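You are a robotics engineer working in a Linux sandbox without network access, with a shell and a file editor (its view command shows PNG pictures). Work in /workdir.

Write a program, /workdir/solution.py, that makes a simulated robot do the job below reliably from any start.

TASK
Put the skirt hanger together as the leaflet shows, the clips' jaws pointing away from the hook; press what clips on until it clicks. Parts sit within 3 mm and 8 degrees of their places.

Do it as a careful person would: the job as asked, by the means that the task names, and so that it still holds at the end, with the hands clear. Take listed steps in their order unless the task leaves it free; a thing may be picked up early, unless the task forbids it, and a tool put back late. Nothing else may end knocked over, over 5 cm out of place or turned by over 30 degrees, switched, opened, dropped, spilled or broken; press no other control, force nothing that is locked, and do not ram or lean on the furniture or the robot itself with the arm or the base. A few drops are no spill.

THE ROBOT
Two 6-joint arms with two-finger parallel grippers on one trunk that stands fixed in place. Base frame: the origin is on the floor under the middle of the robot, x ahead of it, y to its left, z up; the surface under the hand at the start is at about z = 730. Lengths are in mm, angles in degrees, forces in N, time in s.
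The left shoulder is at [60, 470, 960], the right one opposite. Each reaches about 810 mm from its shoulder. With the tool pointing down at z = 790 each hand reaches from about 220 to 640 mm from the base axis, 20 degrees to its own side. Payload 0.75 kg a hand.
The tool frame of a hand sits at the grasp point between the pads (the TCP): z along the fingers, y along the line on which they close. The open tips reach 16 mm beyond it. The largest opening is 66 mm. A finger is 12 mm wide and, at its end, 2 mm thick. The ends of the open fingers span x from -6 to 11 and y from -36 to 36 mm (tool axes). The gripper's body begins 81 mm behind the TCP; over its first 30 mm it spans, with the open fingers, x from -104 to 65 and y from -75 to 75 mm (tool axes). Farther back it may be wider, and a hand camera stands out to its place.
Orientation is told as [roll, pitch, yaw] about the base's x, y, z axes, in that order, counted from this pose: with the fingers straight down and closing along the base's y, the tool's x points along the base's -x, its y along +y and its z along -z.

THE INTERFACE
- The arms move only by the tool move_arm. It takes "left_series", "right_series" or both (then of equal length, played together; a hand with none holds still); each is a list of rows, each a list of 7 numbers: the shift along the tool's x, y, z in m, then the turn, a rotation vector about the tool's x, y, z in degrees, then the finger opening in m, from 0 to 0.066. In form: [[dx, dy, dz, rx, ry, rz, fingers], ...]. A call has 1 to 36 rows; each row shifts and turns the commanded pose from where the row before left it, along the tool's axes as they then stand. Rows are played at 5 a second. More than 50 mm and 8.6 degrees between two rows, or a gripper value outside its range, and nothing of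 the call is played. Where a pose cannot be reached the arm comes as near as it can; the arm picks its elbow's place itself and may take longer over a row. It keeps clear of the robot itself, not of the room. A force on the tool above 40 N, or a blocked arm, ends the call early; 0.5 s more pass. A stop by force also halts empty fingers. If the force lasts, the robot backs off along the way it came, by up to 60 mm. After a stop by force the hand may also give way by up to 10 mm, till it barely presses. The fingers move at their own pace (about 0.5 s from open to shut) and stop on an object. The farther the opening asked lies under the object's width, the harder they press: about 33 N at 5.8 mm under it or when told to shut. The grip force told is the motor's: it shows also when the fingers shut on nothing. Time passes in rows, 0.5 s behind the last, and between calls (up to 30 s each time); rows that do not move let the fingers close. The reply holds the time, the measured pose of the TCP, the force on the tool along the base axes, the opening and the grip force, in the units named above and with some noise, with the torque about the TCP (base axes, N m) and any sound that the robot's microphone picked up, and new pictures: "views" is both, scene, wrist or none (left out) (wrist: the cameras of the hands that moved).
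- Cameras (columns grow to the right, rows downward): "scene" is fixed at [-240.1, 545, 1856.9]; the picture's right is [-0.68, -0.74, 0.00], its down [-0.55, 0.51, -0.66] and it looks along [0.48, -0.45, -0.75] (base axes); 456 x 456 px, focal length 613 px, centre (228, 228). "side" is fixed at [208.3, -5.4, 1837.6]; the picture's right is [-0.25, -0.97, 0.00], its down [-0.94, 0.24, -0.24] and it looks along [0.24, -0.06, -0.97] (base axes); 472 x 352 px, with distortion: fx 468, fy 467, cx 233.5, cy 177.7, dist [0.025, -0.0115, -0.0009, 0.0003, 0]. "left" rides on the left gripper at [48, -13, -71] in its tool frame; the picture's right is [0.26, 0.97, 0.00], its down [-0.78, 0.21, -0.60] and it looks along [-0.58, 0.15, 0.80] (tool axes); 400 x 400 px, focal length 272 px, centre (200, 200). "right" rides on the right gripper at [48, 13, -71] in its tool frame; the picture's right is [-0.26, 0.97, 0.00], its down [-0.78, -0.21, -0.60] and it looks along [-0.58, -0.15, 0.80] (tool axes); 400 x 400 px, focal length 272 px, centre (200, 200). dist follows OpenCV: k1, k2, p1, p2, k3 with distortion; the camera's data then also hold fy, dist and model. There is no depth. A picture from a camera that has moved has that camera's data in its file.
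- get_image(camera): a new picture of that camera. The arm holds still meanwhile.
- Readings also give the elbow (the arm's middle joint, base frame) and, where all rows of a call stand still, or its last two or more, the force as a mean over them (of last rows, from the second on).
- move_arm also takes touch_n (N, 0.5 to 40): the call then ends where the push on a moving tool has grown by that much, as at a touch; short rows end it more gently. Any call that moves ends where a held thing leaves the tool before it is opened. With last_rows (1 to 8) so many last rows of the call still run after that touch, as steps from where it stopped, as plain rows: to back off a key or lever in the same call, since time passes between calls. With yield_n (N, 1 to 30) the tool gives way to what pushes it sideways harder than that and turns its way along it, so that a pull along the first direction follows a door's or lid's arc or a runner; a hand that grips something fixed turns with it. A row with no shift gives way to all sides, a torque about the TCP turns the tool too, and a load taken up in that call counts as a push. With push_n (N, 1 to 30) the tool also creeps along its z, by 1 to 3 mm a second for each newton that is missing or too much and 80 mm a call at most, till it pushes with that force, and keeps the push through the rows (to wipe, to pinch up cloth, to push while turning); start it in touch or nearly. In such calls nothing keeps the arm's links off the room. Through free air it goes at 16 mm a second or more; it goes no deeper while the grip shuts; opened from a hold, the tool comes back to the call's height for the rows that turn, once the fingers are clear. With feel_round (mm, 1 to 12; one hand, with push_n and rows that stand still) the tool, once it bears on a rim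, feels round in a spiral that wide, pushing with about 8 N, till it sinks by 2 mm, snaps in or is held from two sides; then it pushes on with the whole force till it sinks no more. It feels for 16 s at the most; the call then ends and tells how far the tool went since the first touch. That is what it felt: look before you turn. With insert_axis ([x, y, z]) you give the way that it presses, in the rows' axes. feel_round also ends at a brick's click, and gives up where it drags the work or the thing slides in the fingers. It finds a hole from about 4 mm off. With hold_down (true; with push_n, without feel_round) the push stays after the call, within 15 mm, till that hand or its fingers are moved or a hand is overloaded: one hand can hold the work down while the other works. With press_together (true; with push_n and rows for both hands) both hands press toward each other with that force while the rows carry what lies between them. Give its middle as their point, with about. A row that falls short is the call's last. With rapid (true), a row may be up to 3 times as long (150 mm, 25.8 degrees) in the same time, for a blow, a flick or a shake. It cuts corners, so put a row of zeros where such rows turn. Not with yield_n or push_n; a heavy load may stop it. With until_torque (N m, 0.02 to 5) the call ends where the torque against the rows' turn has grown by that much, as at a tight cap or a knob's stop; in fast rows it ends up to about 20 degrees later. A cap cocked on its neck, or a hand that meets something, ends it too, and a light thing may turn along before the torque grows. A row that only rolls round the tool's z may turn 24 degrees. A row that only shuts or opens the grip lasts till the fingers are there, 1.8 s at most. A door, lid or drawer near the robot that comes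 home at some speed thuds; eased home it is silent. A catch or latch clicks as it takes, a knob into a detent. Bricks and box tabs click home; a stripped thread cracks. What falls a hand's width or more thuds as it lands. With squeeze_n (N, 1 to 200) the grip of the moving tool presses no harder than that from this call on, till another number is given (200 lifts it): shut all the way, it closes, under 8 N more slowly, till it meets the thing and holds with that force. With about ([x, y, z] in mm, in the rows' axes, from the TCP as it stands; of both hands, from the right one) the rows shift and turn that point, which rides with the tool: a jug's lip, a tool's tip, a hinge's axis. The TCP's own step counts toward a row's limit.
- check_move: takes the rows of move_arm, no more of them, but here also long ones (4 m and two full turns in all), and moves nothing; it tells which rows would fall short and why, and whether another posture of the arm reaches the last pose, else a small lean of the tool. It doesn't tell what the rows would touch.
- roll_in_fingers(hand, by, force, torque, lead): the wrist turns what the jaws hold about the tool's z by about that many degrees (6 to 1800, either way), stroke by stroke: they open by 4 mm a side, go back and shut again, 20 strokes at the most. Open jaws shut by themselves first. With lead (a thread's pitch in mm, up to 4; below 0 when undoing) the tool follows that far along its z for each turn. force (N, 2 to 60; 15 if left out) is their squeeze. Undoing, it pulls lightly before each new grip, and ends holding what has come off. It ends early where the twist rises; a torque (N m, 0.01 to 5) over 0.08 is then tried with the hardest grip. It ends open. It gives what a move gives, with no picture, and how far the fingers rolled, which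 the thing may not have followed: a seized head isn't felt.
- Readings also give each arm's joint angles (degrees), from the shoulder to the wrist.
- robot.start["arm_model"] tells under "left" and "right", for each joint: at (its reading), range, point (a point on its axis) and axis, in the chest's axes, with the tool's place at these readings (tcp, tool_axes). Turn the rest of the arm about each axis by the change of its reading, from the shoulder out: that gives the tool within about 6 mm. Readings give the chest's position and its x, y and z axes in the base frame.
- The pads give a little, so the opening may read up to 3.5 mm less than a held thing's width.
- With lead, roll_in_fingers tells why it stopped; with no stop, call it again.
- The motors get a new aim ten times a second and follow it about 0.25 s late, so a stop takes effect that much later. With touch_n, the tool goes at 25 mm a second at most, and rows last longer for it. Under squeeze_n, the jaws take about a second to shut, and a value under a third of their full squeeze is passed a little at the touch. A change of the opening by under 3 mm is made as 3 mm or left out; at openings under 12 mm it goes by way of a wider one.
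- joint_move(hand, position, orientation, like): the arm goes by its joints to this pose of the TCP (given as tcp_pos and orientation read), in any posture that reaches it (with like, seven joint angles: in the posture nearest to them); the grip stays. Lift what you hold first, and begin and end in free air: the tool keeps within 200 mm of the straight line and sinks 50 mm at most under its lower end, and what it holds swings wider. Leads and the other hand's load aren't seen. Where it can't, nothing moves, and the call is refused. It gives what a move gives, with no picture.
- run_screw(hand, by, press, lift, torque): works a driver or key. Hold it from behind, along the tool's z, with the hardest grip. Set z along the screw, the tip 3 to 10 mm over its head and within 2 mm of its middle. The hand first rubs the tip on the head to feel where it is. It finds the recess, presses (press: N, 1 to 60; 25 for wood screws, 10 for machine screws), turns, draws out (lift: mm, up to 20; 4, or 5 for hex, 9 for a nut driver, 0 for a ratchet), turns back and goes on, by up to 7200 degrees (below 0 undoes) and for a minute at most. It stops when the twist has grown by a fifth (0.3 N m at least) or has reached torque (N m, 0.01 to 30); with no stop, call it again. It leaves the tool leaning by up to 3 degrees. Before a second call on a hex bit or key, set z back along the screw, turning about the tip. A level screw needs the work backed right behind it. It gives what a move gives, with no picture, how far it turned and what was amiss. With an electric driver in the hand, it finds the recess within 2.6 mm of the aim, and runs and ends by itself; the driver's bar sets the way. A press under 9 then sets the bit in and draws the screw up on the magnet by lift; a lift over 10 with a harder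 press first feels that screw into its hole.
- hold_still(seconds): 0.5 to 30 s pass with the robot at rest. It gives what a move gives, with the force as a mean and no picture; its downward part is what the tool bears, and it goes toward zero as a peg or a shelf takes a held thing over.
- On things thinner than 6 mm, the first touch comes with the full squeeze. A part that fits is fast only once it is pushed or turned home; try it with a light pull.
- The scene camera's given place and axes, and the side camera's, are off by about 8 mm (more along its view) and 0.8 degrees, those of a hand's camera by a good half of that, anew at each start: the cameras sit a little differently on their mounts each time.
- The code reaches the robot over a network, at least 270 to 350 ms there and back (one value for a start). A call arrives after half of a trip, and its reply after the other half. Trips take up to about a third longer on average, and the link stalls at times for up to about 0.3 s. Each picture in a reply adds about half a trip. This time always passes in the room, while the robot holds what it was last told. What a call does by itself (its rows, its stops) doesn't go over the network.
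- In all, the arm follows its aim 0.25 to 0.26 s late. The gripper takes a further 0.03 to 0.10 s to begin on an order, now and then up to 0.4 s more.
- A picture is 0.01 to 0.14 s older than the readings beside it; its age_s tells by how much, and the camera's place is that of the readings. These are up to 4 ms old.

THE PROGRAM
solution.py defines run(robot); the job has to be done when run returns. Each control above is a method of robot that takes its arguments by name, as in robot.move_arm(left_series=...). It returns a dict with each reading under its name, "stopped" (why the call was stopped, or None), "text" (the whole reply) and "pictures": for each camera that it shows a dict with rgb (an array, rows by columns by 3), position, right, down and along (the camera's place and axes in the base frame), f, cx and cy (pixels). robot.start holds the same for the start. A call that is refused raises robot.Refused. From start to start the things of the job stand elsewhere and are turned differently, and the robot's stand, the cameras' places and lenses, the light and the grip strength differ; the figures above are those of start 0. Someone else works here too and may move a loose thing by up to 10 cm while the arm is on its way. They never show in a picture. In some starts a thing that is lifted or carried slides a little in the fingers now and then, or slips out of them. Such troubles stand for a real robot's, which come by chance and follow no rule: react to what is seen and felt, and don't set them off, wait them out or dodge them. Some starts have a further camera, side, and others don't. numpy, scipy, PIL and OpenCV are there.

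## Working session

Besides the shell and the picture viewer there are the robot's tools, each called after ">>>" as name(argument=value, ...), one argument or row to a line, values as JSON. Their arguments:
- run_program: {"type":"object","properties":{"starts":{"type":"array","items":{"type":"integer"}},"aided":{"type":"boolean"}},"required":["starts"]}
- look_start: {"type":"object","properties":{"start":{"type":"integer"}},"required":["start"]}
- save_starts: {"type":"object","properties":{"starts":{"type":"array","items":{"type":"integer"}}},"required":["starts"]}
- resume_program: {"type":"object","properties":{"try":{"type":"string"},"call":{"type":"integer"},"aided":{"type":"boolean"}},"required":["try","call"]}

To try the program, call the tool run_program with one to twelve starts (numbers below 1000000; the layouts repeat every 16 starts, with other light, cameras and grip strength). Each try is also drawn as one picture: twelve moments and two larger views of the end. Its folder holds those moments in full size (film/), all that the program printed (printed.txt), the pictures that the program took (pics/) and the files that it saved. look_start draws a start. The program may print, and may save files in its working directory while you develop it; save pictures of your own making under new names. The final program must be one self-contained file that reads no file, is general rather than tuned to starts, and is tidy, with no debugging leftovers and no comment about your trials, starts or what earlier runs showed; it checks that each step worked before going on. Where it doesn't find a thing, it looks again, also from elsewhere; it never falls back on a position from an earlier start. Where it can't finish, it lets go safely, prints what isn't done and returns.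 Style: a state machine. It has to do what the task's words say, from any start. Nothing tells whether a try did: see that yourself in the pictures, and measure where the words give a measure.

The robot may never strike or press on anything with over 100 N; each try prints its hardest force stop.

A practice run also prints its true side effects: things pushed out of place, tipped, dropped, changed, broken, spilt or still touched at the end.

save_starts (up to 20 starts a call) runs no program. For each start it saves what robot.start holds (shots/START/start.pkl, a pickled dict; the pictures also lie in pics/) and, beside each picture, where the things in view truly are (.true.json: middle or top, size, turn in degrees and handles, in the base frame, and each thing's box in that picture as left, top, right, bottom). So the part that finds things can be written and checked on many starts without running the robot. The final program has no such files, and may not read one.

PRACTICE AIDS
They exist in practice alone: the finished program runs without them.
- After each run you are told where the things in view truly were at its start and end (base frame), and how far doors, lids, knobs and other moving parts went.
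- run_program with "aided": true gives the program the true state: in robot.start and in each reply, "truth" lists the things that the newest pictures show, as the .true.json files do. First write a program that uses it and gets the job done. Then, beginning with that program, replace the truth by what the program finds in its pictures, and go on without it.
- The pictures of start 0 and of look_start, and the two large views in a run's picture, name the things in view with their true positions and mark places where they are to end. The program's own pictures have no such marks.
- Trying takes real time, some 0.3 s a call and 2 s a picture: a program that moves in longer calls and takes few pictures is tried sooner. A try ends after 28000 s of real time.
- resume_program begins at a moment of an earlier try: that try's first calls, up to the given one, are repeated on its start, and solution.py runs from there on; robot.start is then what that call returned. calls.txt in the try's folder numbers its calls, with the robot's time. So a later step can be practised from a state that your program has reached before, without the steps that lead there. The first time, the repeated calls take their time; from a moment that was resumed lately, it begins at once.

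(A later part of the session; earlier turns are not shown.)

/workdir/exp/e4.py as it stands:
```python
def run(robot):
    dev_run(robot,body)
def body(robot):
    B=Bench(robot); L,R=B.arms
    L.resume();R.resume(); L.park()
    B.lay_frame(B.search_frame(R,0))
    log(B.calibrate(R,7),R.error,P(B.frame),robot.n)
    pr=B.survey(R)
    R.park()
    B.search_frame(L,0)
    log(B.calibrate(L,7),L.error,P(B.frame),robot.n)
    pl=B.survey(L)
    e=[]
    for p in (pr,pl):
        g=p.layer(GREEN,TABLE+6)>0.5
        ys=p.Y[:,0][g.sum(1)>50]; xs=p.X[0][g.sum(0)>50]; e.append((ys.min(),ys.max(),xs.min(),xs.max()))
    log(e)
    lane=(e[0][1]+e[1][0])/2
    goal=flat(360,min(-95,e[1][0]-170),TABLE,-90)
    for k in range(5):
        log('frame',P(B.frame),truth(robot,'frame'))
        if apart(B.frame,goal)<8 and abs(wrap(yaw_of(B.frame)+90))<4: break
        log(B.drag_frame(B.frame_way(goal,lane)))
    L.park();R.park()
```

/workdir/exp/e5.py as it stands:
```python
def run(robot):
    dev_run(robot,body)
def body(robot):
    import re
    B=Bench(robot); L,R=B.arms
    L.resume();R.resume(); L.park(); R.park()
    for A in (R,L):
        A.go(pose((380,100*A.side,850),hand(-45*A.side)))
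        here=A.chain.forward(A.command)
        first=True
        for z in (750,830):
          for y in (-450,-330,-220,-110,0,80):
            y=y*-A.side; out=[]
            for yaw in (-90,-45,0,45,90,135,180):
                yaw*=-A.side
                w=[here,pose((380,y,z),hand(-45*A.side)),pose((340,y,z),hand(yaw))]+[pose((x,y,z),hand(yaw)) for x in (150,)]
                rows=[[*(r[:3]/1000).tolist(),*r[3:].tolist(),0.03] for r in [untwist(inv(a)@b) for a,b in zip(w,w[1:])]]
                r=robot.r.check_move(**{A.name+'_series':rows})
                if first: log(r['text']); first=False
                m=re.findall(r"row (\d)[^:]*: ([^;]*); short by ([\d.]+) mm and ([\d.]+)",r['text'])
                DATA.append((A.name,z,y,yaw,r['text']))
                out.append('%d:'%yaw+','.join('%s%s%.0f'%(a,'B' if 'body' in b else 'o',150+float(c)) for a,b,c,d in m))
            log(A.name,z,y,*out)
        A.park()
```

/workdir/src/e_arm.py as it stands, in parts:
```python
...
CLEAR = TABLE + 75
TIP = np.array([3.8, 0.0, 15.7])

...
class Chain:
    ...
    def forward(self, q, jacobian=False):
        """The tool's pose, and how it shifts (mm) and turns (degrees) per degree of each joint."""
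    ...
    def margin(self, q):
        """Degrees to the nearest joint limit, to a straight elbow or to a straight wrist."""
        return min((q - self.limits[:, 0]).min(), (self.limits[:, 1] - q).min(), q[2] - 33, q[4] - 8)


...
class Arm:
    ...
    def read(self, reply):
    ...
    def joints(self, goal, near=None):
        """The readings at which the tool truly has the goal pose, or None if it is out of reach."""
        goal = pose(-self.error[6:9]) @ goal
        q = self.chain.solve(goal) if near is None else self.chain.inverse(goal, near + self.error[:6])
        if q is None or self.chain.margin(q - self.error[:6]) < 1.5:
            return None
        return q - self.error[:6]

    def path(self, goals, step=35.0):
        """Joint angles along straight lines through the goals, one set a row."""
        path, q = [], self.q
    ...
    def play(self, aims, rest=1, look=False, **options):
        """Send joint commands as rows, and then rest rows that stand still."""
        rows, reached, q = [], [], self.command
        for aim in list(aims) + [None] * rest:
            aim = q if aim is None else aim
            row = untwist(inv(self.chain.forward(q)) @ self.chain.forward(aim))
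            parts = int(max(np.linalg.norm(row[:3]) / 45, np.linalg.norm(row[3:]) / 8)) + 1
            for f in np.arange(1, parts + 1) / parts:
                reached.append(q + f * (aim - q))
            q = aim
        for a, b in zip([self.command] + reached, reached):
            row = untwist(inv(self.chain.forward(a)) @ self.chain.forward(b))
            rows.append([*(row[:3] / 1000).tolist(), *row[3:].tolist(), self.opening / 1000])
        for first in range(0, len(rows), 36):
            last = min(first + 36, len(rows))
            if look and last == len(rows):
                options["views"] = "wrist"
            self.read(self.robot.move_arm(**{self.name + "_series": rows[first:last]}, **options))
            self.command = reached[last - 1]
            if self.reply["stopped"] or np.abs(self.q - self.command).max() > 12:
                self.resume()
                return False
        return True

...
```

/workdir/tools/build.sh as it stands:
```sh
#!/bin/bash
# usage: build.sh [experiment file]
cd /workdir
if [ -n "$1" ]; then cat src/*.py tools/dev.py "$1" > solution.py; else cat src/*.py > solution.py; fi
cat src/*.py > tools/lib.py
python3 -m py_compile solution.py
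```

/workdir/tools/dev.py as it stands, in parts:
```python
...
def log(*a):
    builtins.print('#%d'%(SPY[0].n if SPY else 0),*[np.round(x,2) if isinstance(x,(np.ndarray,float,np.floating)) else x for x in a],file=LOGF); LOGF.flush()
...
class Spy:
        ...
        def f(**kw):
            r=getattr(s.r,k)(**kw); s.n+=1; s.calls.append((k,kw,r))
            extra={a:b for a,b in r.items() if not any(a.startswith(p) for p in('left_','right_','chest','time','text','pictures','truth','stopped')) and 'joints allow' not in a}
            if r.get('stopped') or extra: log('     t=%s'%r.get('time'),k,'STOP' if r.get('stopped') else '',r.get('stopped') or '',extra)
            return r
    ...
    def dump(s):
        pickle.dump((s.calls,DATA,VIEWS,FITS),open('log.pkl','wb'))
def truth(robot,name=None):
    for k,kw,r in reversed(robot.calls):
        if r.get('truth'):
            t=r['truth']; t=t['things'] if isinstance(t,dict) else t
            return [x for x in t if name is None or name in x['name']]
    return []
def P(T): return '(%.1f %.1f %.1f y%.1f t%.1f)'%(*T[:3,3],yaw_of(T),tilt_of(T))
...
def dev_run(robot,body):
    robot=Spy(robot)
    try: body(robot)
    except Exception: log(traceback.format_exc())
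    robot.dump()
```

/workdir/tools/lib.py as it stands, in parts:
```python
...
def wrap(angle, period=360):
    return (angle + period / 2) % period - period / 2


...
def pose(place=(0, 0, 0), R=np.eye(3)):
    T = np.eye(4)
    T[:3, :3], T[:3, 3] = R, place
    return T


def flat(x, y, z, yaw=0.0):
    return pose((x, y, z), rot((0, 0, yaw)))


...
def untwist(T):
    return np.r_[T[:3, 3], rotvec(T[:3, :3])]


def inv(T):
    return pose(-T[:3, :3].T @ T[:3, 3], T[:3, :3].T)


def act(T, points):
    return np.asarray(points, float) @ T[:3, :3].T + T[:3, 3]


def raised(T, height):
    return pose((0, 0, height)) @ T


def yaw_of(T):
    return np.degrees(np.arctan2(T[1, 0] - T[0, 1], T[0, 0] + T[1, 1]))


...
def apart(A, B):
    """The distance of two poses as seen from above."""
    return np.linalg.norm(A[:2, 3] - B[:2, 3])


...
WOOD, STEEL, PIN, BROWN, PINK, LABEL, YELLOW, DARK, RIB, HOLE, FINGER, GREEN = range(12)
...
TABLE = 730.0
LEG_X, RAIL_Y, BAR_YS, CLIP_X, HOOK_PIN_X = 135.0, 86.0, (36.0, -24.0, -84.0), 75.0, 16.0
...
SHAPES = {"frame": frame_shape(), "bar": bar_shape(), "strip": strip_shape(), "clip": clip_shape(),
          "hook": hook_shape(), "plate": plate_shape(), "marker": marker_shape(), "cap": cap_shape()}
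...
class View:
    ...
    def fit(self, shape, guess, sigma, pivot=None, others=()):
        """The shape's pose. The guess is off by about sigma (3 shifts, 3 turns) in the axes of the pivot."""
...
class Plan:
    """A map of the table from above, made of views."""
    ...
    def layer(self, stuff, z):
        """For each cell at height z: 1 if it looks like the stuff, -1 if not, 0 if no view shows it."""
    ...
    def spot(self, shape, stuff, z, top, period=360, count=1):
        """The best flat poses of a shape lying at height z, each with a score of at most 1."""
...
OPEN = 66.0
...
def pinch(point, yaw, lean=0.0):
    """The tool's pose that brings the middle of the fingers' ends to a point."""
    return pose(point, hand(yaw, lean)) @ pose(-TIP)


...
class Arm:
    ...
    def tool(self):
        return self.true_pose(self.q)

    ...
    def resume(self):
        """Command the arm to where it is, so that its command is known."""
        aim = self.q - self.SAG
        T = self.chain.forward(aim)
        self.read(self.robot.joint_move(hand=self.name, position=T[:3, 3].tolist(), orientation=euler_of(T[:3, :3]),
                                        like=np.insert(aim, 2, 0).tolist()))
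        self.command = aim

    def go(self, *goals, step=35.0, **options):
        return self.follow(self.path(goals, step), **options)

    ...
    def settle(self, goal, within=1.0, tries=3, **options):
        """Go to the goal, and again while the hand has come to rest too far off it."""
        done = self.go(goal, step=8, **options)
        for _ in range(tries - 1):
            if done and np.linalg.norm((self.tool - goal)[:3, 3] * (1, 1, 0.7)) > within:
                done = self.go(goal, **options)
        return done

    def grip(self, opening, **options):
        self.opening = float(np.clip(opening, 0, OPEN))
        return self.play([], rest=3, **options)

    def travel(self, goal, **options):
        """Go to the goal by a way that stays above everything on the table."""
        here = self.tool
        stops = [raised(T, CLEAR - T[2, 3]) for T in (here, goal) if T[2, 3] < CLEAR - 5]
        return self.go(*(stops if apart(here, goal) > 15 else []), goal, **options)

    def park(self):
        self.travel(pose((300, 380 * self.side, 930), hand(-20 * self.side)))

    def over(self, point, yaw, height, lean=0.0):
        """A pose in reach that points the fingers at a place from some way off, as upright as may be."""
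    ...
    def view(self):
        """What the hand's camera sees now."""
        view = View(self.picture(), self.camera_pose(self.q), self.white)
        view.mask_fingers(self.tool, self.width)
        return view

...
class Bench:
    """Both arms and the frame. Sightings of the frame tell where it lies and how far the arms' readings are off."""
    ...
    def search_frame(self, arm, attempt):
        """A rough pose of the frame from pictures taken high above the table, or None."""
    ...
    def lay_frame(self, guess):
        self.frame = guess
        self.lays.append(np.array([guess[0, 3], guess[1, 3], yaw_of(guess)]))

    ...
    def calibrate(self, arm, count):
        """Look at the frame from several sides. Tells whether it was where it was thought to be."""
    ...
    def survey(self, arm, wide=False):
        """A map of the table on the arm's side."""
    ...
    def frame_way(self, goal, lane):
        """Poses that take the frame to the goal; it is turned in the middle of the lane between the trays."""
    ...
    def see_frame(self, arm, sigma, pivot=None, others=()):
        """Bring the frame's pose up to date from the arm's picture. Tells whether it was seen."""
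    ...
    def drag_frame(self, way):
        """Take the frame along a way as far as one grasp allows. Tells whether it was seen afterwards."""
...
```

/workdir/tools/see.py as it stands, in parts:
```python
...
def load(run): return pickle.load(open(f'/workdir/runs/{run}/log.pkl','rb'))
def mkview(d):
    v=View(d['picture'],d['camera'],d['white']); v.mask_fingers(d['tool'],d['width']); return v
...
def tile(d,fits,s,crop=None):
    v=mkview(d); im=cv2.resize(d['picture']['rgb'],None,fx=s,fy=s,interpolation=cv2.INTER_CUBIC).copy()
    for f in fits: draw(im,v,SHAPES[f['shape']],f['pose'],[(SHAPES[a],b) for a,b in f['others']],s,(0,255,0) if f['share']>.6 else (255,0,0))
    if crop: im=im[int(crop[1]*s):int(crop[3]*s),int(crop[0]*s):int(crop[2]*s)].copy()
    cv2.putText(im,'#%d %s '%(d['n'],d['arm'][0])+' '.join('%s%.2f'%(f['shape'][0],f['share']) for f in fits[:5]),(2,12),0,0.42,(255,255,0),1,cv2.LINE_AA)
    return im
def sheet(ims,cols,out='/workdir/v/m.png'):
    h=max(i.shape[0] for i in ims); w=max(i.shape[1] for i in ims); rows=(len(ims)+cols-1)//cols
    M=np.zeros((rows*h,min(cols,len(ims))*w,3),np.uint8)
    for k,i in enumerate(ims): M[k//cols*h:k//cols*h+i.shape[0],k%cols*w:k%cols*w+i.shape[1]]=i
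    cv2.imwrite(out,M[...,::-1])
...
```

```bash
cd /workdir && cat runs/011_start1/out.txt | cut -c1-600
```

```text
#5 right hand would fall short: row 3 (row 3: the arm would meet the robot's body; short by 104.0 mm and 0.0 degrees; no clear posture reaches the last pose from here)
#5 right 750 -450 -90:3B254 -45:3B242 0:3B241 45:3B243 90:3B253 135:3B244 180:3B285
#5 right 750 -330 -90:3B254 -45:3B242 0:3B241 45:3B242 90:3B254 135:3B244 180:3B205
#5 right 750 -220 -90:3B254 -45:3B242 0:3B244 45:3B242 90:3B254 135:3B244 180:3B215
#5 right 750 -110 -90:3B254 -45:3B241 0:3B244 45:3B244 90:3B256 135:3B242 180:3B215
#5 right 750 0 -90:3B254 -45:3B241 0:3B244 45:3B244 90:3B256 135:3B242 180:3B215
#5 right 750 80 -90:1o198 -45:1o198 0:1o198 45:1o198 90:1o198 135:1o198 180:1o198
#5 right 830 -450 -90:3B227 -45:3B227 0:3B208 45:3B227 90:3B223 135:3B226 180:3B231
#5 right 830 -330 -90:3B223 -45:3B219 0:3B189 45:3B218 90:3B221 135:3B216 180:3B188
#5 right 830 -220 -90:3B222 -45:3B215 0:3B192 45:3B219 90:3B222 135:3B213 180:3B186
#5 right 830 -110 -90:3B222 -45:3B215 0:3B192 45:3B221 90:3B222 135:3B214 180:3B189
#5 right 830 0 -90:3B223 -45:3B216 0:3B191 45:3B221 90:3B223 135:3B214 180:3B187
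#5 right 830 80 -90:1o191 -45:1o191 0:1o191 45:1o191 90:1o191 135:1o191 180:1o191
#7 left hand would fall short: row 3 (row 3: the arm would meet the robot's body; short by 104.0 mm and 0.0 degrees; no clear posture reaches the last pose from here)
#7 left 750 450 90:3B254 45:3B242 0:3B241 -45:3B243 -90:3B253 -135:3B244 -180:3B285
#7 left 750 330 90:3B254 45:3B242 0:3B241 -45:3B243 -90:3B254 -135:3B244 -180:3B205
#7 left 750 220 90:3B254 45:3B242 0:3B244 -45:3B242 -90:3B254 -135:3B244 -180:3B213
#7 left 750 110 90:3B254 45:3B241 0:3B244 -45:3B244 -90:3B256 -135:3B242 -180:3B215
#7 left 750 0 90:3B254 45:3B241 0:3B244 -45:3B244 -90:3B256 -135:3B242 -180:3B215
#7 left 750 -80 90:1o197 45:1o197 0:1o197 -45:1o197 -90:1o197 -135:1o197 -180:1o197
#7 left 830 450 90:3B227 45:3B227 0:3B208 -45:3B227 -90:3B225 -135:3B226 -180:3B231
#7 left 830 330 90:3B223 45:3B219 0:3B189 -45:3B218 -90:3B221 -135:3B216 -180:3B188
#7 left 830 220 90:3B222 45:3B215 0:3B192 -45:3B221 -90:3B222 -135:3B213 -180:3B186
#7 left 830 110 90:3B222 45:3B215 0:3B192 -45:3B221 -90:3B222 -135:3B214 -180:3B189
#7 left 830 0 90:3B223 45:3B216 0:3B192 -45:3B221 -90:3B223 -135:3B214 -180:3B189
#7 left 830 -80 90:1o190 45:1o190 0:1o190 -45:1o190 -90:1o190 -135:1o190 -180:1o190
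```

```bash
cd /workdir
python3 - <<'E'
s=open('src/e_arm.py').read()
s=s.replace('''        if q is None or self.chain.margin(q - self.error[:6]) < 1.5:
            return None
''','''        if q is None or self.chain.margin(q - self.error[:6]) < 1.5:
            return None
        hull = act(self.chain.forward(q - self.error[:6]), HAND_HULL)
        if (hull[hull[:, 2] < 930, 0] < TRUNK_FRONT).any():
            return None
''')
s=s.replace('''TIP = np''','''TRUNK_FRONT = 188.0
HAND_HULL = np.array([(65, 0, -90), (12, 77, -90), (12, -77, -90), (-14, 77, -90), (-14, -77, -90), (-36, 0, -90),
                      (0, 45, 0), (0, -45, 0)])
TIP = np''')
s=s.replace('''            if self.reply["stopped"] or np.abs(self.q - self.command).max() > 12:''','''            if self.reply["stopped"] or any("out of reach" in key for key in self.reply):''')
open('src/e_arm.py','w').write(s)
E
tools/build.sh; cat > /tmp/t2.py <<'E'
import sys,time
sys.path.insert(0,'/workdir/tools')
from see import *
ims=[]
for run in sys.argv[1:]:
    calls,DATA,V,F=load(run)
    used={f['view'] for f in F}
    vs={a:[mkview(d) for k,d in enumerate(V) if k not in used and d['arm']==a][3:8] for a in('right','left')}
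    T=calls[0][2]['truth']; T=T['things'] if isinstance(T,dict) else T
    for a,items in(('right',[('clip',PINK,735,18,180,7),('hook',DARK,743,6,360,2),('plate',BROWN,735,8.6,180,2),('marker',YELLOW,735,16,180,2),('cap',DARK,735,12,10,4)]),('left',[('bar',STEEL,743,5.4,180,4),('strip',BROWN,743,8.8,180,3)])):
        p=Plan(vs[a])
        for n,st,z,top,per,c in items:
            t=time.time(); r=p.spot(SHAPES[n],st,z,top,per,c)
            print(run,n,' '.join('%.2f(%.0f %.0f %.0f)'%(s,*T[:2,3],yaw_of(T)) for s,T in r),'%.1fs'%(time.time()-t))
            if run==sys.argv[1] and n!='cap': ims.append(np.dstack([(p.layer(st,z+top)*127+128).astype(np.uint8)]*3)[(slice(30,330) if a=='right' else slice(350,650))])
sheet(ims,3)
E
python3 /tmp/t2.py 010_start2 010_start1 010_start6 010_start10
```

```text
010_start2 clip 0.84(328 -392 82) 0.84(328 -468 91) 0.83(406 -466 91) 0.83(400 -390 155) 0.82(404 -318 100) 0.80(326 -318 91) 0.33(388 -278 100) 0.2s
010_start2 hook 0.49(526 -338 -88) 0.38(702 -290 72) 0.3s
010_start2 plate 0.81(464 -452 89) 0.35(394 -256 67) 0.2s
010_start2 marker 0.84(514 -452 90) 0.34(378 -664 10) 0.2s
010_start2 cap 0.89(624 -480 0) 0.89(554 -458 0) 0.50(746 -610 0) 0.42(480 -356 0) 0.1s
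010_start2 bar 0.91(456 170 178) 0.90(456 212 178) 0.90(458 256 178) 0.46(612 254 0) 0.3s
010_start2 strip 0.87(460 346 87) 0.86(460 300 87) 0.43(480 520 91) 0.2s
010_start1 clip 0.84(402 -420 82) 0.83(410 -332 100) 0.80(334 -338 100) 0.80(338 -410 91) 0.80(342 -486 91) 0.80(420 -480 91) 0.30(386 -262 91) 0.2s
010_start1 hook 0.57(532 -346 -88) 0.32(338 -658 118) 0.3s
010_start1 plate 0.84(476 -462 96) 0.29(392 -260 15) 0.2s
010_start1 marker 0.82(528 -460 90) 0.30(372 -268 0) 0.2s
010_start1 cap 0.90(580 -480 0) 0.86(578 -428 0) 0.46(750 -624 0) 0.42(488 -366 0) 0.1s
010_start1 bar 0.93(450 218 0) 0.92(450 262 0) 0.90(450 174 0) 0.48(612 508 0) 0.3s
010_start1 strip 0.87(452 306 91) 0.86(452 352 91) 0.35(536 352 91) 0.2s
010_start6 clip 0.87(354 -516 91) 0.84(354 -440 82) 0.84(276 -516 91) 0.82(278 -440 82) 0.81(276 -368 91) 0.81(354 -382 136) 0.35(388 -268 164) 0.2s
010_start6 hook 0.69(474 -386 -88) 0.42(646 -358 87) 0.3s
010_start6 plate 0.83(412 -500 89) 0.42(394 -252 74) 0.2s
010_start6 marker 0.83(462 -502 90) 0.35(384 -280 170) 0.1s
010_start6 cap 0.93(516 -524 0) 0.92(516 -470 0) 0.58(610 -338 0) 0.54(430 -404 0) 0.1s
010_start6 bar 0.91(396 218 0) 0.89(398 176 0) 0.87(398 132 0) 0.47(404 86 0) 0.3s
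010_start6 strip 0.86(398 262 91) 0.84(398 308 91) 0.49(308 486 91) 0.2s
010_start10 clip 0.85(362 -472 91) 0.83(362 -398 82) 0.82(284 -474 91) 0.82(286 -398 82) 0.82(362 -326 100) 0.71(286 -326 91) 0.35(388 -274 91) 0.2s
010_start10 hook 0.69(484 -344 -88) 0.40(402 -354 103) 0.2s
010_start10 plate 0.84(420 -458 89) 0.31(394 -254 67) 0.2s
010_start10 marker 0.82(470 -460 90) 0.33(382 -674 120) 0.1s
010_start10 cap 0.88(526 -430 0) 0.72(538 -504 0) 0.63(620 -274 0) 0.54(440 -326 0) 0.1s
010_start10 bar 0.88(396 270 0) 0.87(396 228 0) 0.85(396 184 0) 0.51(396 136 0) 0.3s
010_start10 strip 0.87(396 360 91) 0.86(396 314 91) 0.34(480 362 91) 0.2s
```

View /workdir/v/m.png

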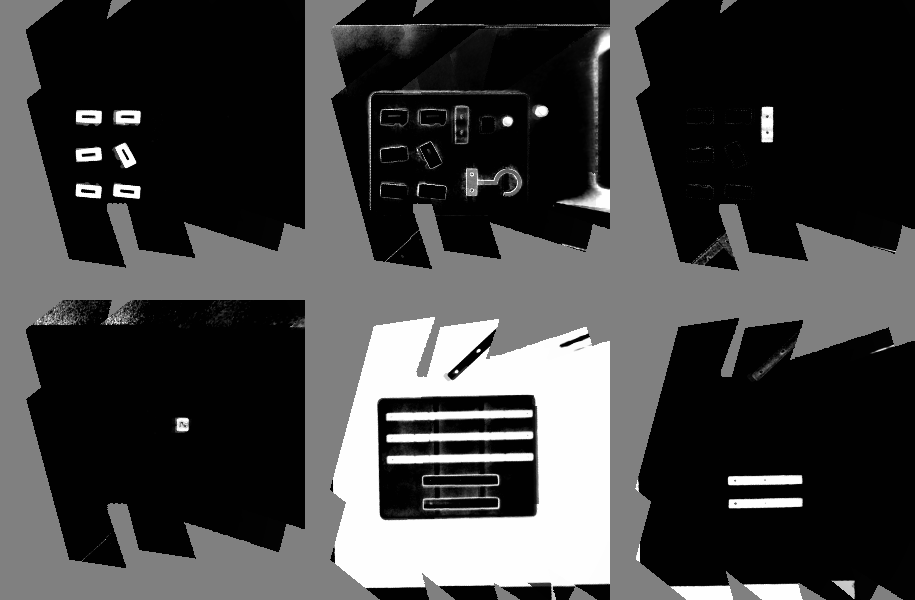

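```bash
cd /workdir; ls -la --time-style=full-iso exp/e4.py exp/e5.py runs/010_start*/calls.txt runs/010_start*/out.txt runs/010_start1/pics/00[0-4]*png runs/010_start10/pics/00[0-4]*png | awk '{print $7,$9}'; ls runs/010_start1; head -5 runs/010_start1/calls.txt
```

```text
02:17:16.174591986 exp/e4.py
02:21:06.614235491 exp/e5.py
00:00:00.000000000 runs/010_start1/calls.txt
02:20:09.286234041 runs/010_start1/out.txt
00:00:00.000000000 runs/010_start1/pics/000_left.png
00:00:00.000000000 runs/010_start1/pics/000_right.png
00:00:00.000000000 runs/010_start1/pics/000_scene.png
00:00:00.000000000 runs/010_start1/pics/000_side.png
00:00:00.000000000 runs/010_start10/calls.txt
02:19:23.870232893 runs/010_start10/out.txt
00:00:00.000000000 runs/010_start10/pics/000_left.png
00:00:00.000000000 runs/010_start10/pics/000_right.png
00:00:00.000000000 runs/010_start10/pics/000_scene.png
00:00:00.000000000 runs/010_start10/pics/000_side.png
00:00:00.000000000 runs/010_start2/calls.txt
02:20:28.126234517 runs/010_start2/out.txt
00:00:00.000000000 runs/010_start6/calls.txt
02:19:29.198233027 runs/010_start6/out.txt
calls.txt
film
film.png
log.pkl
out.txt
pics
printed.txt
solution.py
1 0.9 s joint_move
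2 1.9 s joint_move
3 6.5 s move_arm
4 10.2 s move_arm
5 13.8 s move_arm
```

```bash
cd /workdir && cat > exp/prep.py <<'E'
def run(robot):
    dev_run(robot,body)
def prepare(robot):
    B=Bench(robot); L,R=B.arms
    L.resume();R.resume(); L.park()
    B.lay_frame(B.search_frame(R,0))
    log(B.calibrate(R,6),R.error,P(B.frame),robot.n)
    pr=B.survey(R)
    R.park()
    B.search_frame(L,0)
    log(B.calibrate(L,6),L.error,P(B.frame),robot.n)
    pl=B.survey(L)
    e=[]
    for p in (pr,pl):
        g=p.layer(GREEN,TABLE+6)>0.5
        ys=p.Y[:,0][g.sum(1)>50]; e.append((ys.min(),ys.max()))
    lane=(e[0][1]+e[1][0])/2
    goal=flat(370,np.clip(-110,e[0][1]+175,e[1][0]-168),TABLE,-90)
    for k in range(5):
        log('frame',P(B.frame),truth(robot,'frame'))
        if apart(B.frame,goal)<8 and abs(wrap(yaw_of(B.frame)+90))<4: break
        log(B.drag_frame(B.frame_way(goal,lane)))
    loose={}
    for p,items in((pr,[('clip',PINK,735,18,180,6),('hook',DARK,743,6,360,1),('plate',BROWN,735,8.6,180,1),('marker',YELLOW,735,16,180,1),('cap',DARK,735,12,10,2)]),(pl,[('bar',STEEL,743,5.4,180,3),('strip',BROWN,743,8.8,180,2)])):
        for n,st,z,top,per,c in items: loose[n]=[T for s,T in p.spot(SHAPES[n],st,z,top,per,c)]
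    return B,loose
def mark(B,tag,**extra):
    st=dict(frame=B.frame,arms=[dict(error=a.error,mount=a.mount,white=a.white,lag=a.lag,command=a.command,opening=a.opening) for a in B.arms],extra=extra,
            start={k:v for k,v in SPY[0].start.items() if k not in('pictures','truth','text')})
    pickle.dump(st,open('mark_%s.pkl'%tag,'wb')); log('MARK',tag)
def restore(robot):
    import base64
    st=pickle.loads(base64.b64decode(STATE)); now=robot.start
    pic={'rgb':np.full((400,400,3),128,np.uint8)}
    robot.start={**st['start'],**now,'pictures':{'left':pic,'right':pic}}
    B=Bench(robot); B.frame=st['frame']
    for a,d in zip(B.arms,st['arms']):
        a.__dict__.update(d); a.read({**a.reply,'pictures':{}})
    return B,st['extra']
E
cat > tools/build.sh <<'E'
#!/bin/bash
# usage: build.sh [experiment file [mark file]]
cd /workdir
if [ -n "$1" ]; then cat src/*.py tools/dev.py exp/prep.py "$1" > solution.py; else cat src/*.py > solution.py; fi
if [ -n "$2" ]; then echo "STATE='$(base64 -w0 $2)'" >> solution.py; fi
cat src/*.py > tools/lib.py
python3 -m py_compile solution.py
E
cat > exp/e6.py <<'E'
def body(robot):
    B,loose=prepare(robot); L,R=B.arms
    R.park(); L.park()
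    mark(B,'a',loose=loose)
    sh=SHAPES['bar']
    T=min(loose['bar'],key=lambda T:T[1,3]); T=flat(*T[:3,3],wrap(yaw_of(T),180))
    G=pinch((-108,0,-1.5),0,12)
    L.opening=OPEN; L.travel(raised(T@G,55),look=True)
    f=L.view().fit(sh,T,(6,6,4,.7,.7,3),pose(act(T@G,TIP))); log('bar',f.share,f.seen,P(f.pose),P(T)); T=f.pose
    L.opening=32; L.go(raised(T@G,15),look=True)
    f=L.view().fit(sh,T,(2,2,2,.4,.4,.5),pose(act(T@G,TIP))); log('bar',f.share,f.seen,P(f.pose)); T=f.pose
    L.settle(T@G); log('at',untwist(inv(T@G)@L.tool),L.force)
    L.grip(0,look=True); log('grip',L.width,L.force)
    def inhand(H):
        f=L.view().fit(sh,L.tool@H,(2,1,2,1,2,1),L.tool); H=inv(L.tool)@f.pose
        log('held',f.share,f.seen,untwist(H@G),L.width,L.force,L.reply['left_moment'],truth(robot,'bar')); return H
    H=inhand(inv(L.tool)@T)
    L.go(raised(L.tool,12),step=5,look=True); H=inhand(H)
    L.go(raised(L.tool,30),look=True); H=inhand(H)
    seat=flat(0,BAR_YS[0],7.6)
    L.travel(raised(B.frame@seat,35)@inv(H),look=True); H=inhand(H)
    B.see_frame(L,(3,3,3,.5,.5,.7),pose(act(L.tool,TIP)),[(sh,L.tool@H)])
    far=act(B.frame@seat,(135,0,13))
    R.opening=OPEN; R.travel(R.over(far,90,80),look=True)
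    FR=B.frame
    for h in (30,20,18,18):
        L.settle(raised(B.frame@seat,h)@inv(H),look=True); H=inhand(H)
        B.see_frame(L,(1.5,1.5,1.5,.3,.3,.3),pose(act(L.tool,TIP)),[(sh,L.tool@H)])
        v=R.view(); bar=L.tool@H
        fb=v.fit(sh,bar,(3,3,4,1,1,1),pose(act(bar,(135,0,0))))
        ff=v.fit(SHAPES['frame'],FR,(3,3,3,.4,.4,.5),pose(far),[(sh,fb.pose)]); FR=ff.pose
        log('near',act(inv(B.frame@seat)@bar,(-135,0,0)),'far by left',act(inv(B.frame@seat)@bar,(135,0,0)),'far by right',act(inv(FR@seat)@fb.pose,(135,0,0)),fb.share,ff.share)
    mark(B,'b',H=H,loose=loose)
E
tools/build.sh exp/e6.py
```

```text
(no output)
```

>>> run_program(
  starts=[2],
  aided=true,
)

```text
start 2: the program ran to its end; ended at 219 s after 65 calls; force stops 0; side effects: hanger bar is still touched; picture: runs/012_start2/film.png
truly, at the start (base frame, mm): hanger frame middle [418.0, -64.0, 741.0], turned -132.0 degrees; clip bar middle [450.0, 180.0, 748.0], turned 0.0 degrees; clip bar middle [450.0, 223.0, 748.0], turned 0.0 degrees; clip bar middle [450.0, 266.0, 748.0], turned 0.0 degrees; side strip middle [450.0, 310.0, 747.0], turned -90.0 degrees; side strip middle [450.0, 356.0, 747.0], turned -90.0 degrees; skirt clip middle [335.0, -321.0, 745.0], turned -86.0 degrees; skirt clip middle [335.0, -394.0, 745.0], turned -95.0 degrees; skirt clip middle [335.0, -470.0, 745.0], turned -88.0 degrees; skirt clip middle [413.0, -321.0, 745.0], turned -86.0 degrees; skirt clip middle [408.0, -394.0, 745.0], turned -27.0 degrees; skirt clip middle [413.0, -470.0, 745.0], turned -88.0 degrees; hanger hook middle [534.0, -340.0, 746.0], turned -90.0 degrees; head plate middle [472.0, -455.0, 739.0], turned -90.0 degrees; size marker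 middle [523.0, -455.0, 743.0], turned -90.0 degrees; corner cap middle [563.0, -462.0, 742.0], turned -109.0 degrees
truly, at the end (base frame, mm): hanger frame middle [371.0, -84.0, 741.0], turned -89.0 degrees; clip bar middle [405.0, -82.0, 757.0], turned -88.0 degrees; clip bar middle [450.0, 223.0, 748.0], turned 0.0 degrees; clip bar middle [450.0, 266.0, 748.0], turned 0.0 degrees; side strip middle [450.0, 310.0, 747.0], turned -90.0 degrees; side strip middle [450.0, 356.0, 747.0], turned -90.0 degrees; skirt clip middle [335.0, -321.0, 745.0], turned -86.0 degrees; skirt clip middle [335.0, -394.0, 745.0], turned -95.0 degrees; skirt clip middle [335.0, -470.0, 745.0], turned -88.0 degrees; skirt clip middle [413.0, -321.0, 745.0], turned -86.0 degrees; skirt clip middle [408.0, -394.0, 745.0], turned -27.0 degrees; skirt clip middle [413.0, -470.0, 745.0], turned -88.0 degrees; hanger hook middle [534.0, -340.0, 746.0], turned -90.0 degrees; head plate middle [472.0, -455.0, 739.0], turned -90.0 degrees; size marker middle [523.0, -455.0, 743.0], turned -90.0 degrees; corner cap middle [563.0, -462.0, 742.0], turned -109.0 degrees
```

```bash
cd /workdir && grep -v "sight\|search" runs/012_start2/out.txt | sed "s/'name': //g; s/'size': \[[^]]*\], //g" | cut -c1-330
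```

```text
#12 True [-0.11 -0.07  0.6   0.37  1.57 -1.51 -0.23 -0.76  2.58 -0.18  0.09 -0.03] (408.8 -64.9 730.0 y-132.1 t0.0) 12
#29 True [ 0.51 -0.89  0.6   2.8  -4.43  2.12 -3.89  2.47 -3.04  0.09  0.13 -0.05] (418.4 -72.5 730.0 y-133.1 t0.0) 29
#34 frame (418.4 -72.5 730.0 y-133.1 t0.0) [{'hanger frame', 'centre': [418.0, -64.0, 741.0], 'yaw': -132.0, 'tilt': 0, 'foot_top_z': [730.0, 751.0]}]
#34 drag right (135.0 9.8 17.2 y0.0 t180.0) 10 10
#36 see frame right 258.58 0.78 [0.04 0.03 0.21 0.57 0.45 0.12]
#39 gripped 17.2 (9.7 135.2 16.5 y126.6 t179.7)
#40 dragged 17.2 [5.  4.5 0.3]
#43 see frame right 182.75 0.9 [ 0.18  0.84  0.24 -0.25 -0.42 -0.37]
#43 True
#43 frame (369.4 -91.8 730.0 y-90.0 t0.0) [{'hanger frame', 'centre': [370.0, -84.0, 741.0], 'yaw': -89.0, 'tilt': 0, 'foot_top_z': [730.0, 751.0]}]
#45 MARK a
#46 bar 0.91 260.88 (453.8 173.7 743.6 y-0.8 t0.4) (452.0 172.0 743.0 y-2.2 t0.0)
#47 bar 0.9 256.63 (454.2 173.8 744.6 y-0.9 t0.7)
#48 at [ 0.06  0.33 -0.14 -0.05  0.08 -0.22] [ 0.2 -0.1  2.2]
#49 grip 10.9 [-0.6  3.4  3. ]
#49 held 0.91 73.87 [-0.94 -0.05 -0.7   0.25 -0.54  0.58] 10.9 [-0.6  3.4  3. ] [-0.07, -0.05, 0.07] [{'clip bar', 'centre': [450.0, 180.0, 748.0], 'yaw': 0.0, 'tilt': 0, 'foot_top_z': [743.0, 753.0]}, {'clip bar', 'centre': [450.0, 223.0, 748.0], 'yaw': 0.0, 'tilt': 0, 'foot_top_z': [743.0, 753.0]}, {'clip bar', 'centre': [450.
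#50 held 0.85 73.79 [-1.04  0.01 -0.51  0.35 -0.92  0.58] 10.9 [ 3.4 -2.7 -5. ] [-0.05, 0.01, 0.03] [{'clip bar', 'centre': [449.0, 182.0, 756.0], 'yaw': 0.0, 'tilt': 0, 'foot_top_z': [751.0, 762.0]}, {'clip bar', 'centre': [450.0, 223.0, 748.0], 'yaw': 0.0, 'tilt': 0, 'foot_top_z': [743.0, 753.0]}, {'clip bar', 'centre': [450.0
#51 held 0.87 73.78 [-1.03  0.07 -0.62  0.52 -1.22  0.63] 10.9 [-0.3 -0.2 -3.7] [-0.02, 0.02, 0.02] [{'clip bar', 'centre': [448.0, 183.0, 782.0], 'yaw': 1.0, 'tilt': 1, 'foot_top_z': [776.0, 788.0]}, {'clip bar', 'centre': [450.0, 223.0, 748.0], 'yaw': 0.0, 'tilt': 0, 'foot_top_z': [743.0, 753.0]}, {'clip bar', 'centre': [450.0
#52 held 0.79 71.71 [-2.2   0.16  0.04  0.5   0.03  0.33] 10.9 [ 0.5 -1.6  2.4] [0.03, 0.03, 0.09] [{'clip bar', 'centre': [400.0, -86.0, 766.0], 'yaw': -89.0, 'tilt': 4, 'foot_top_z': [750.0, 782.0]}, {'clip bar', 'centre': [450.0, 223.0, 748.0], 'yaw': 0.0, 'tilt': 0, 'foot_top_z': [743.0, 753.0]}, {'clip bar', 'centre': [450.
#52 see frame left 287.56 0.75 [-1.34  0.45  0.26  0.1   0.   -0.03]
#56 held 0.78 69.48 [-1.43 -0.48 -2.71  0.17  0.85 -0.2 ] 10.9 [ 1.9 -2.1 -3.5] [0.12, 0.01, 0.01] [{'clip bar', 'centre': [404.0, -81.0, 765.0], 'yaw': -89.0, 'tilt': 3, 'foot_top_z': [754.0, 777.0]}, {'clip bar', 'centre': [450.0, 223.0, 748.0], 'yaw': 0.0, 'tilt': 0, 'foot_top_z': [743.0, 753.0]}, {'clip bar', 'centre': [450.
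#56 see frame left 270.09 0.7 [ 0.43  0.01  0.37 -0.2  -0.17  0.15]
#56 near [-136.79   -2.36   30.74] far by left [133.15  -0.05  25.46] far by right [131.14  -5.39  15.71] 0.68 0.86
#59 held 0.8 72.87 [-2.15  0.26  0.86  0.1   0.67 -0.05] 10.9 [ 1.3 -0.9 -3. ] [0.04, -0.12, -0.06] [{'clip bar', 'centre': [406.0, -85.0, 755.0], 'yaw': -89.0, 'tilt': 1, 'foot_top_z': [747.0, 764.0]}, {'clip bar', 'centre': [450.0, 223.0, 748.0], 'yaw': 0.0, 'tilt': 0, 'foot_top_z': [743.0, 753.0]}, {'clip bar', 'centre': [450
#59 see frame left 240.13 0.73 [ 1.94  0.29  0.18 -0.1  -0.06  0.01]
#59 near [-133.77    1.28   14.57] far by left [136.23   0.64  15.03] far by right [137.7   -5.39  15.41] 0.76 0.87
#62 held 0.84 71.58 [-2.2   0.26  1.43  0.07  1.57  0.06] 10.9 [ 0.1  0.9 -3. ] [0.02, -0.09, 0.03] [{'clip bar', 'centre': [407.0, -85.0, 757.0], 'yaw': -89.0, 'tilt': 1, 'foot_top_z': [748.0, 765.0]}, {'clip bar', 'centre': [450.0, 223.0, 748.0], 'yaw': 0.0, 'tilt': 0, 'foot_top_z': [743.0, 753.0]}, {'clip bar', 'centre': [450
#62 see frame left 252.84 0.73 [-0.25  0.64 -0.18  0.05 -0.07  0.22]
#62 near [-133.      1.19   15.74] far by left [136.98   0.42  12.17] far by right [137.6   -5.36  15.14] 0.76 0.87
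#65 held 0.81 71.45 [-2.18  0.26  1.84  0.01  2.57  0.08] 10.9 [ 6.2 -6.9 -3.9] [-0.02, -0.05, -0.03] [{'clip bar', 'centre': [405.0, -82.0, 757.0], 'yaw': -88.0, 'tilt': 1, 'foot_top_z': [750.0, 764.0]}, {'clip bar', 'centre': [450.0, 223.0, 748.0], 'yaw': 0.0, 'tilt': 0, 'foot_top_z': [743.0, 753.0]}, {'clip bar', 'centre': [4
#65 see frame left 250.88 0.75 [-2.12 -0.01  0.53 -0.16  0.04  0.08]
#65 near [-134.35   -1.24   14.54] far by left [135.59  -0.34   8.99] far by right [137.2   -5.29  14.07] 0.79 0.87
#65 MARK b
```

```bash
cd /workdir && python3 tools/see.py 012_start2 46 65 1 4
```

```text
14 views
```

View /workdir/v/m.png

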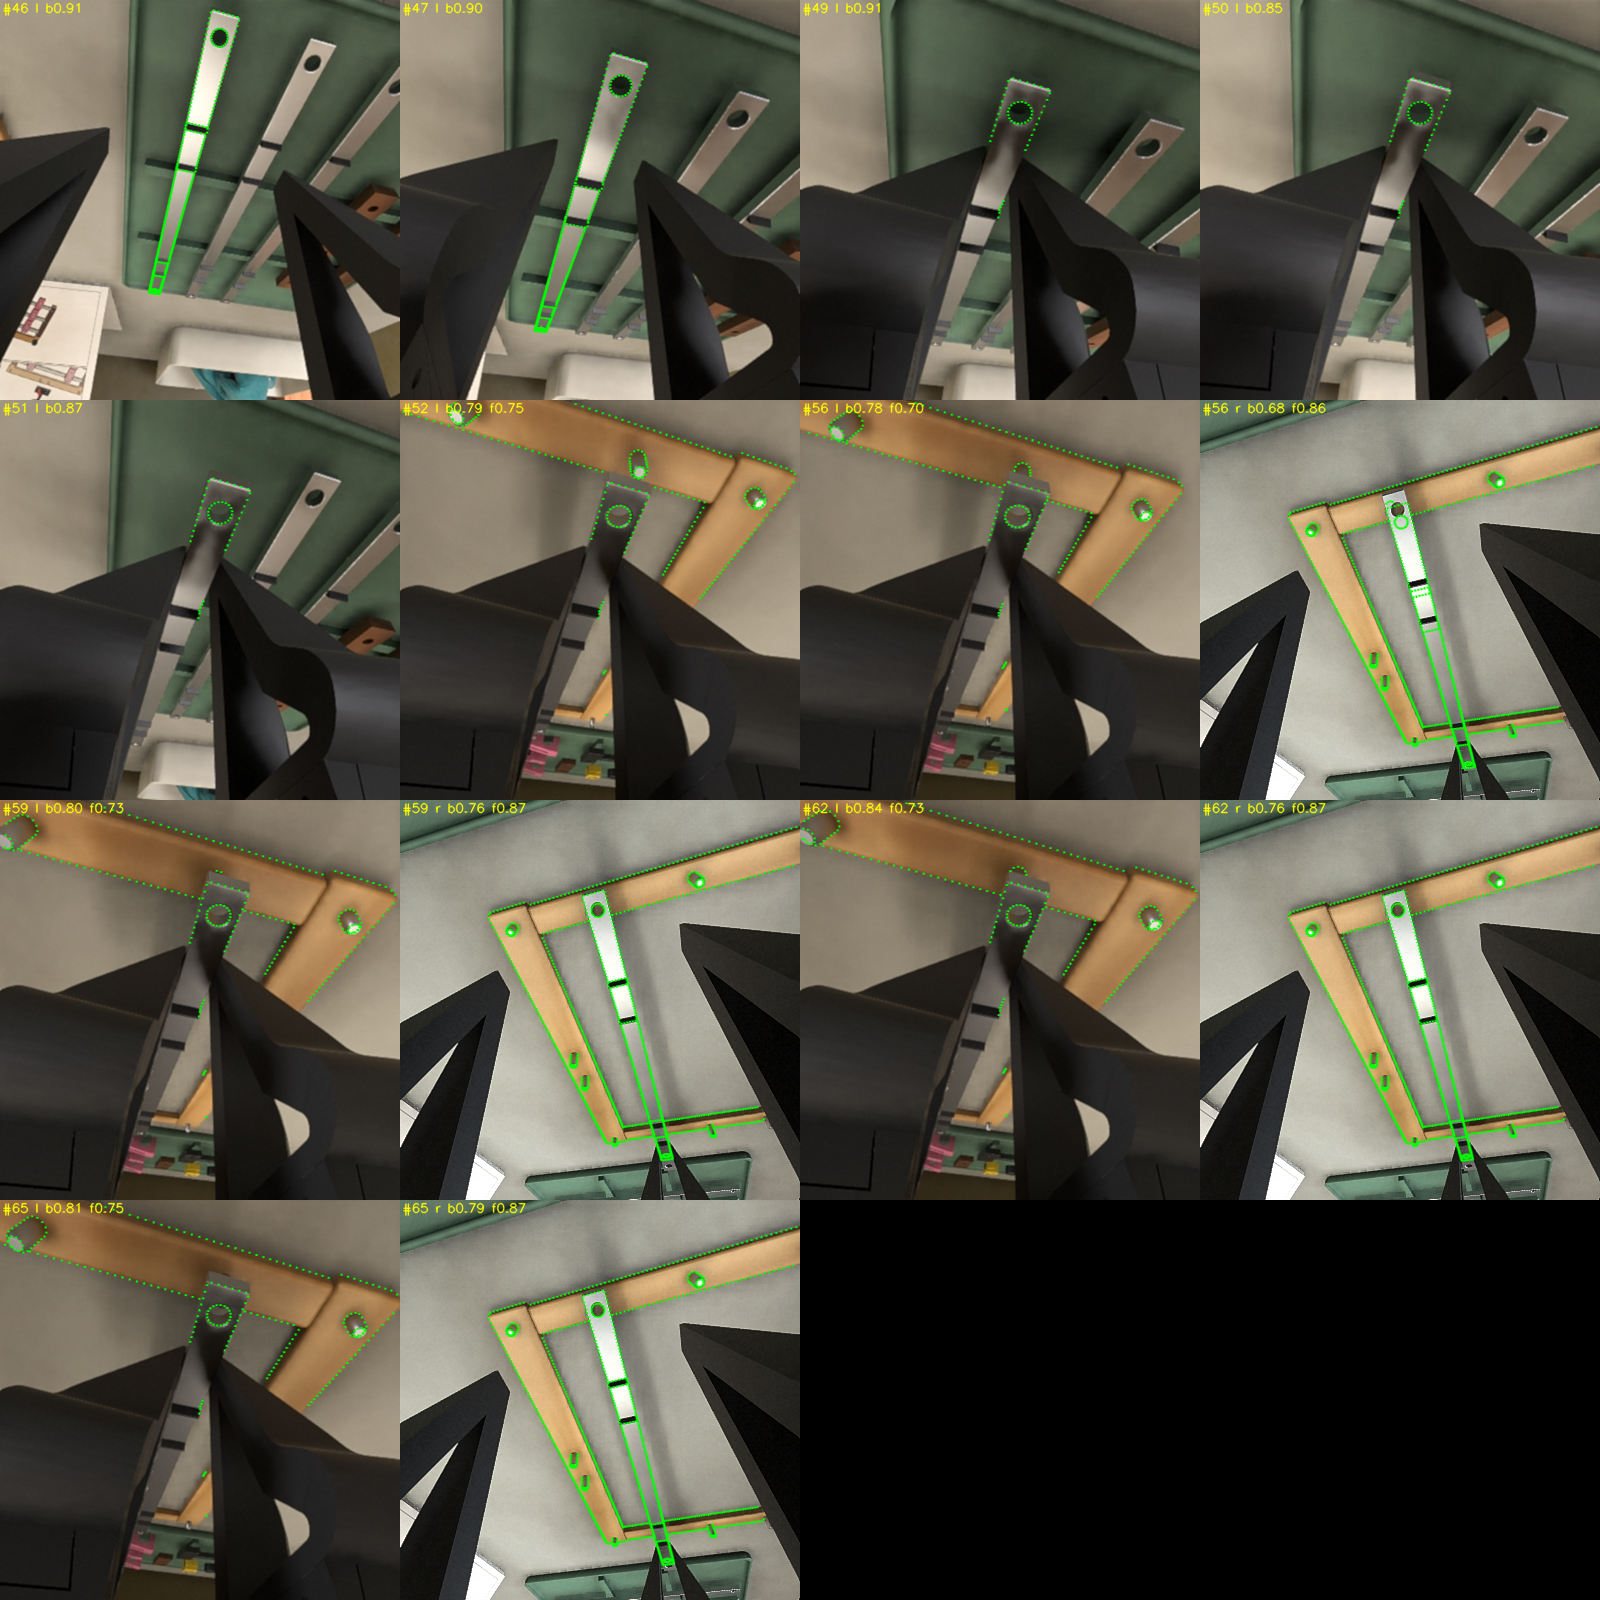

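```bash
cd /workdir && python3 - <<'E'
import sys
sys.path.insert(0,'tools')
from see import *
calls,DATA,V,F=load('012_start2')
ims=[];seen=set()
for d in V:
    if d['n']>=56 and (d['n'],d['arm']) not in seen:
        seen.add((d['n'],d['arm']))
        ims.append((d['arm'],tile(d,[],4,(160,50,260,150) if d['arm']=='left' else (150,60,250,160))))
sheet([i for a,i in ims if a=='left']+[i for a,i in ims if a=='right'],4)
import json,glob
for k in range(16):
    t=json.load(open(glob.glob(f'shots/{k}/pics/*left.true.json')[0]))['things']
    print(k,[(x['centre'][:2],x['yaw']) for x in t if 'bar' in x['name'] or 'strip' in x['name']])
E
```

```text
0 [([450.0, 180.0], 0.0), ([450.0, 223.0], 0.0), ([450.0, 266.0], 0.0), ([450.0, 310.0], -90.0), ([450.0, 356.0], -90.0)]
1 [([450.0, 180.0], 0.0), ([450.0, 223.0], 0.0), ([450.0, 266.0], 0.0), ([450.0, 310.0], -90.0), ([450.0, 356.0], -90.0)]
2 [([450.0, 180.0], 0.0), ([450.0, 223.0], 0.0), ([450.0, 266.0], 0.0), ([450.0, 310.0], -90.0), ([450.0, 356.0], -90.0)]
3 [([450.0, 180.0], 0.0), ([450.0, 223.0], 0.0), ([450.0, 266.0], 0.0), ([450.0, 310.0], -90.0), ([450.0, 356.0], -90.0)]
4 [([433.0, 180.0], -2.0), ([434.0, 223.0], -2.0), ([436.0, 266.0], -2.0), ([437.0, 310.0], -92.0), ([438.0, 356.0], -92.0)]
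5 [([450.0, 180.0], 0.0), ([450.0, 223.0], 0.0), ([450.0, 266.0], 0.0), ([450.0, 310.0], -90.0), ([450.0, 356.0], -90.0)]
6 [([400.0, 130.0], 0.0), ([400.0, 173.0], 0.0), ([400.0, 216.0], 0.0), ([400.0, 260.0], -90.0), ([400.0, 306.0], -90.0)]
7 [([450.0, 180.0], 0.0), ([450.0, 223.0], 0.0), ([450.0, 266.0], 0.0), ([450.0, 310.0], -90.0), ([450.0, 356.0], -90.0)]
8 [([400.0, 80.0], 0.0), ([400.0, 123.0], 0.0), ([400.0, 166.0], 0.0), ([400.0, 210.0], -90.0), ([400.0, 256.0], -90.0)]
9 [([450.0, 180.0], 0.0), ([450.0, 223.0], 0.0), ([450.0, 266.0], 0.0), ([450.0, 310.0], -90.0), ([450.0, 356.0], -90.0)]
10 [([400.0, 180.0], 0.0), ([400.0, 223.0], 0.0), ([400.0, 266.0], 0.0), ([400.0, 310.0], -90.0), ([400.0, 356.0], -90.0)]
11 [([450.0, 180.0], 0.0), ([450.0, 223.0], 0.0), ([450.0, 266.0], 0.0), ([450.0, 310.0], -90.0), ([450.0, 356.0], -90.0)]
12 [([450.0, 180.0], 0.0), ([450.0, 223.0], 0.0), ([450.0, 266.0], 0.0), ([450.0, 310.0], -90.0), ([450.0, 356.0], -90.0)]
13 [([450.0, 180.0], 0.0), ([450.0, 223.0], 0.0), ([450.0, 266.0], 0.0), ([450.0, 310.0], -90.0), ([450.0, 356.0], -90.0)]
14 [([450.0, 130.0], 0.0), ([450.0, 173.0], 0.0), ([450.0, 216.0], 0.0), ([450.0, 260.0], -90.0), ([450.0, 306.0], -90.0)]
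15 [([450.0, 180.0], 0.0), ([450.0, 223.0], 0.0), ([450.0, 266.0], 0.0), ([450.0, 310.0], -90.0), ([450.0, 356.0], -90.0)]
```

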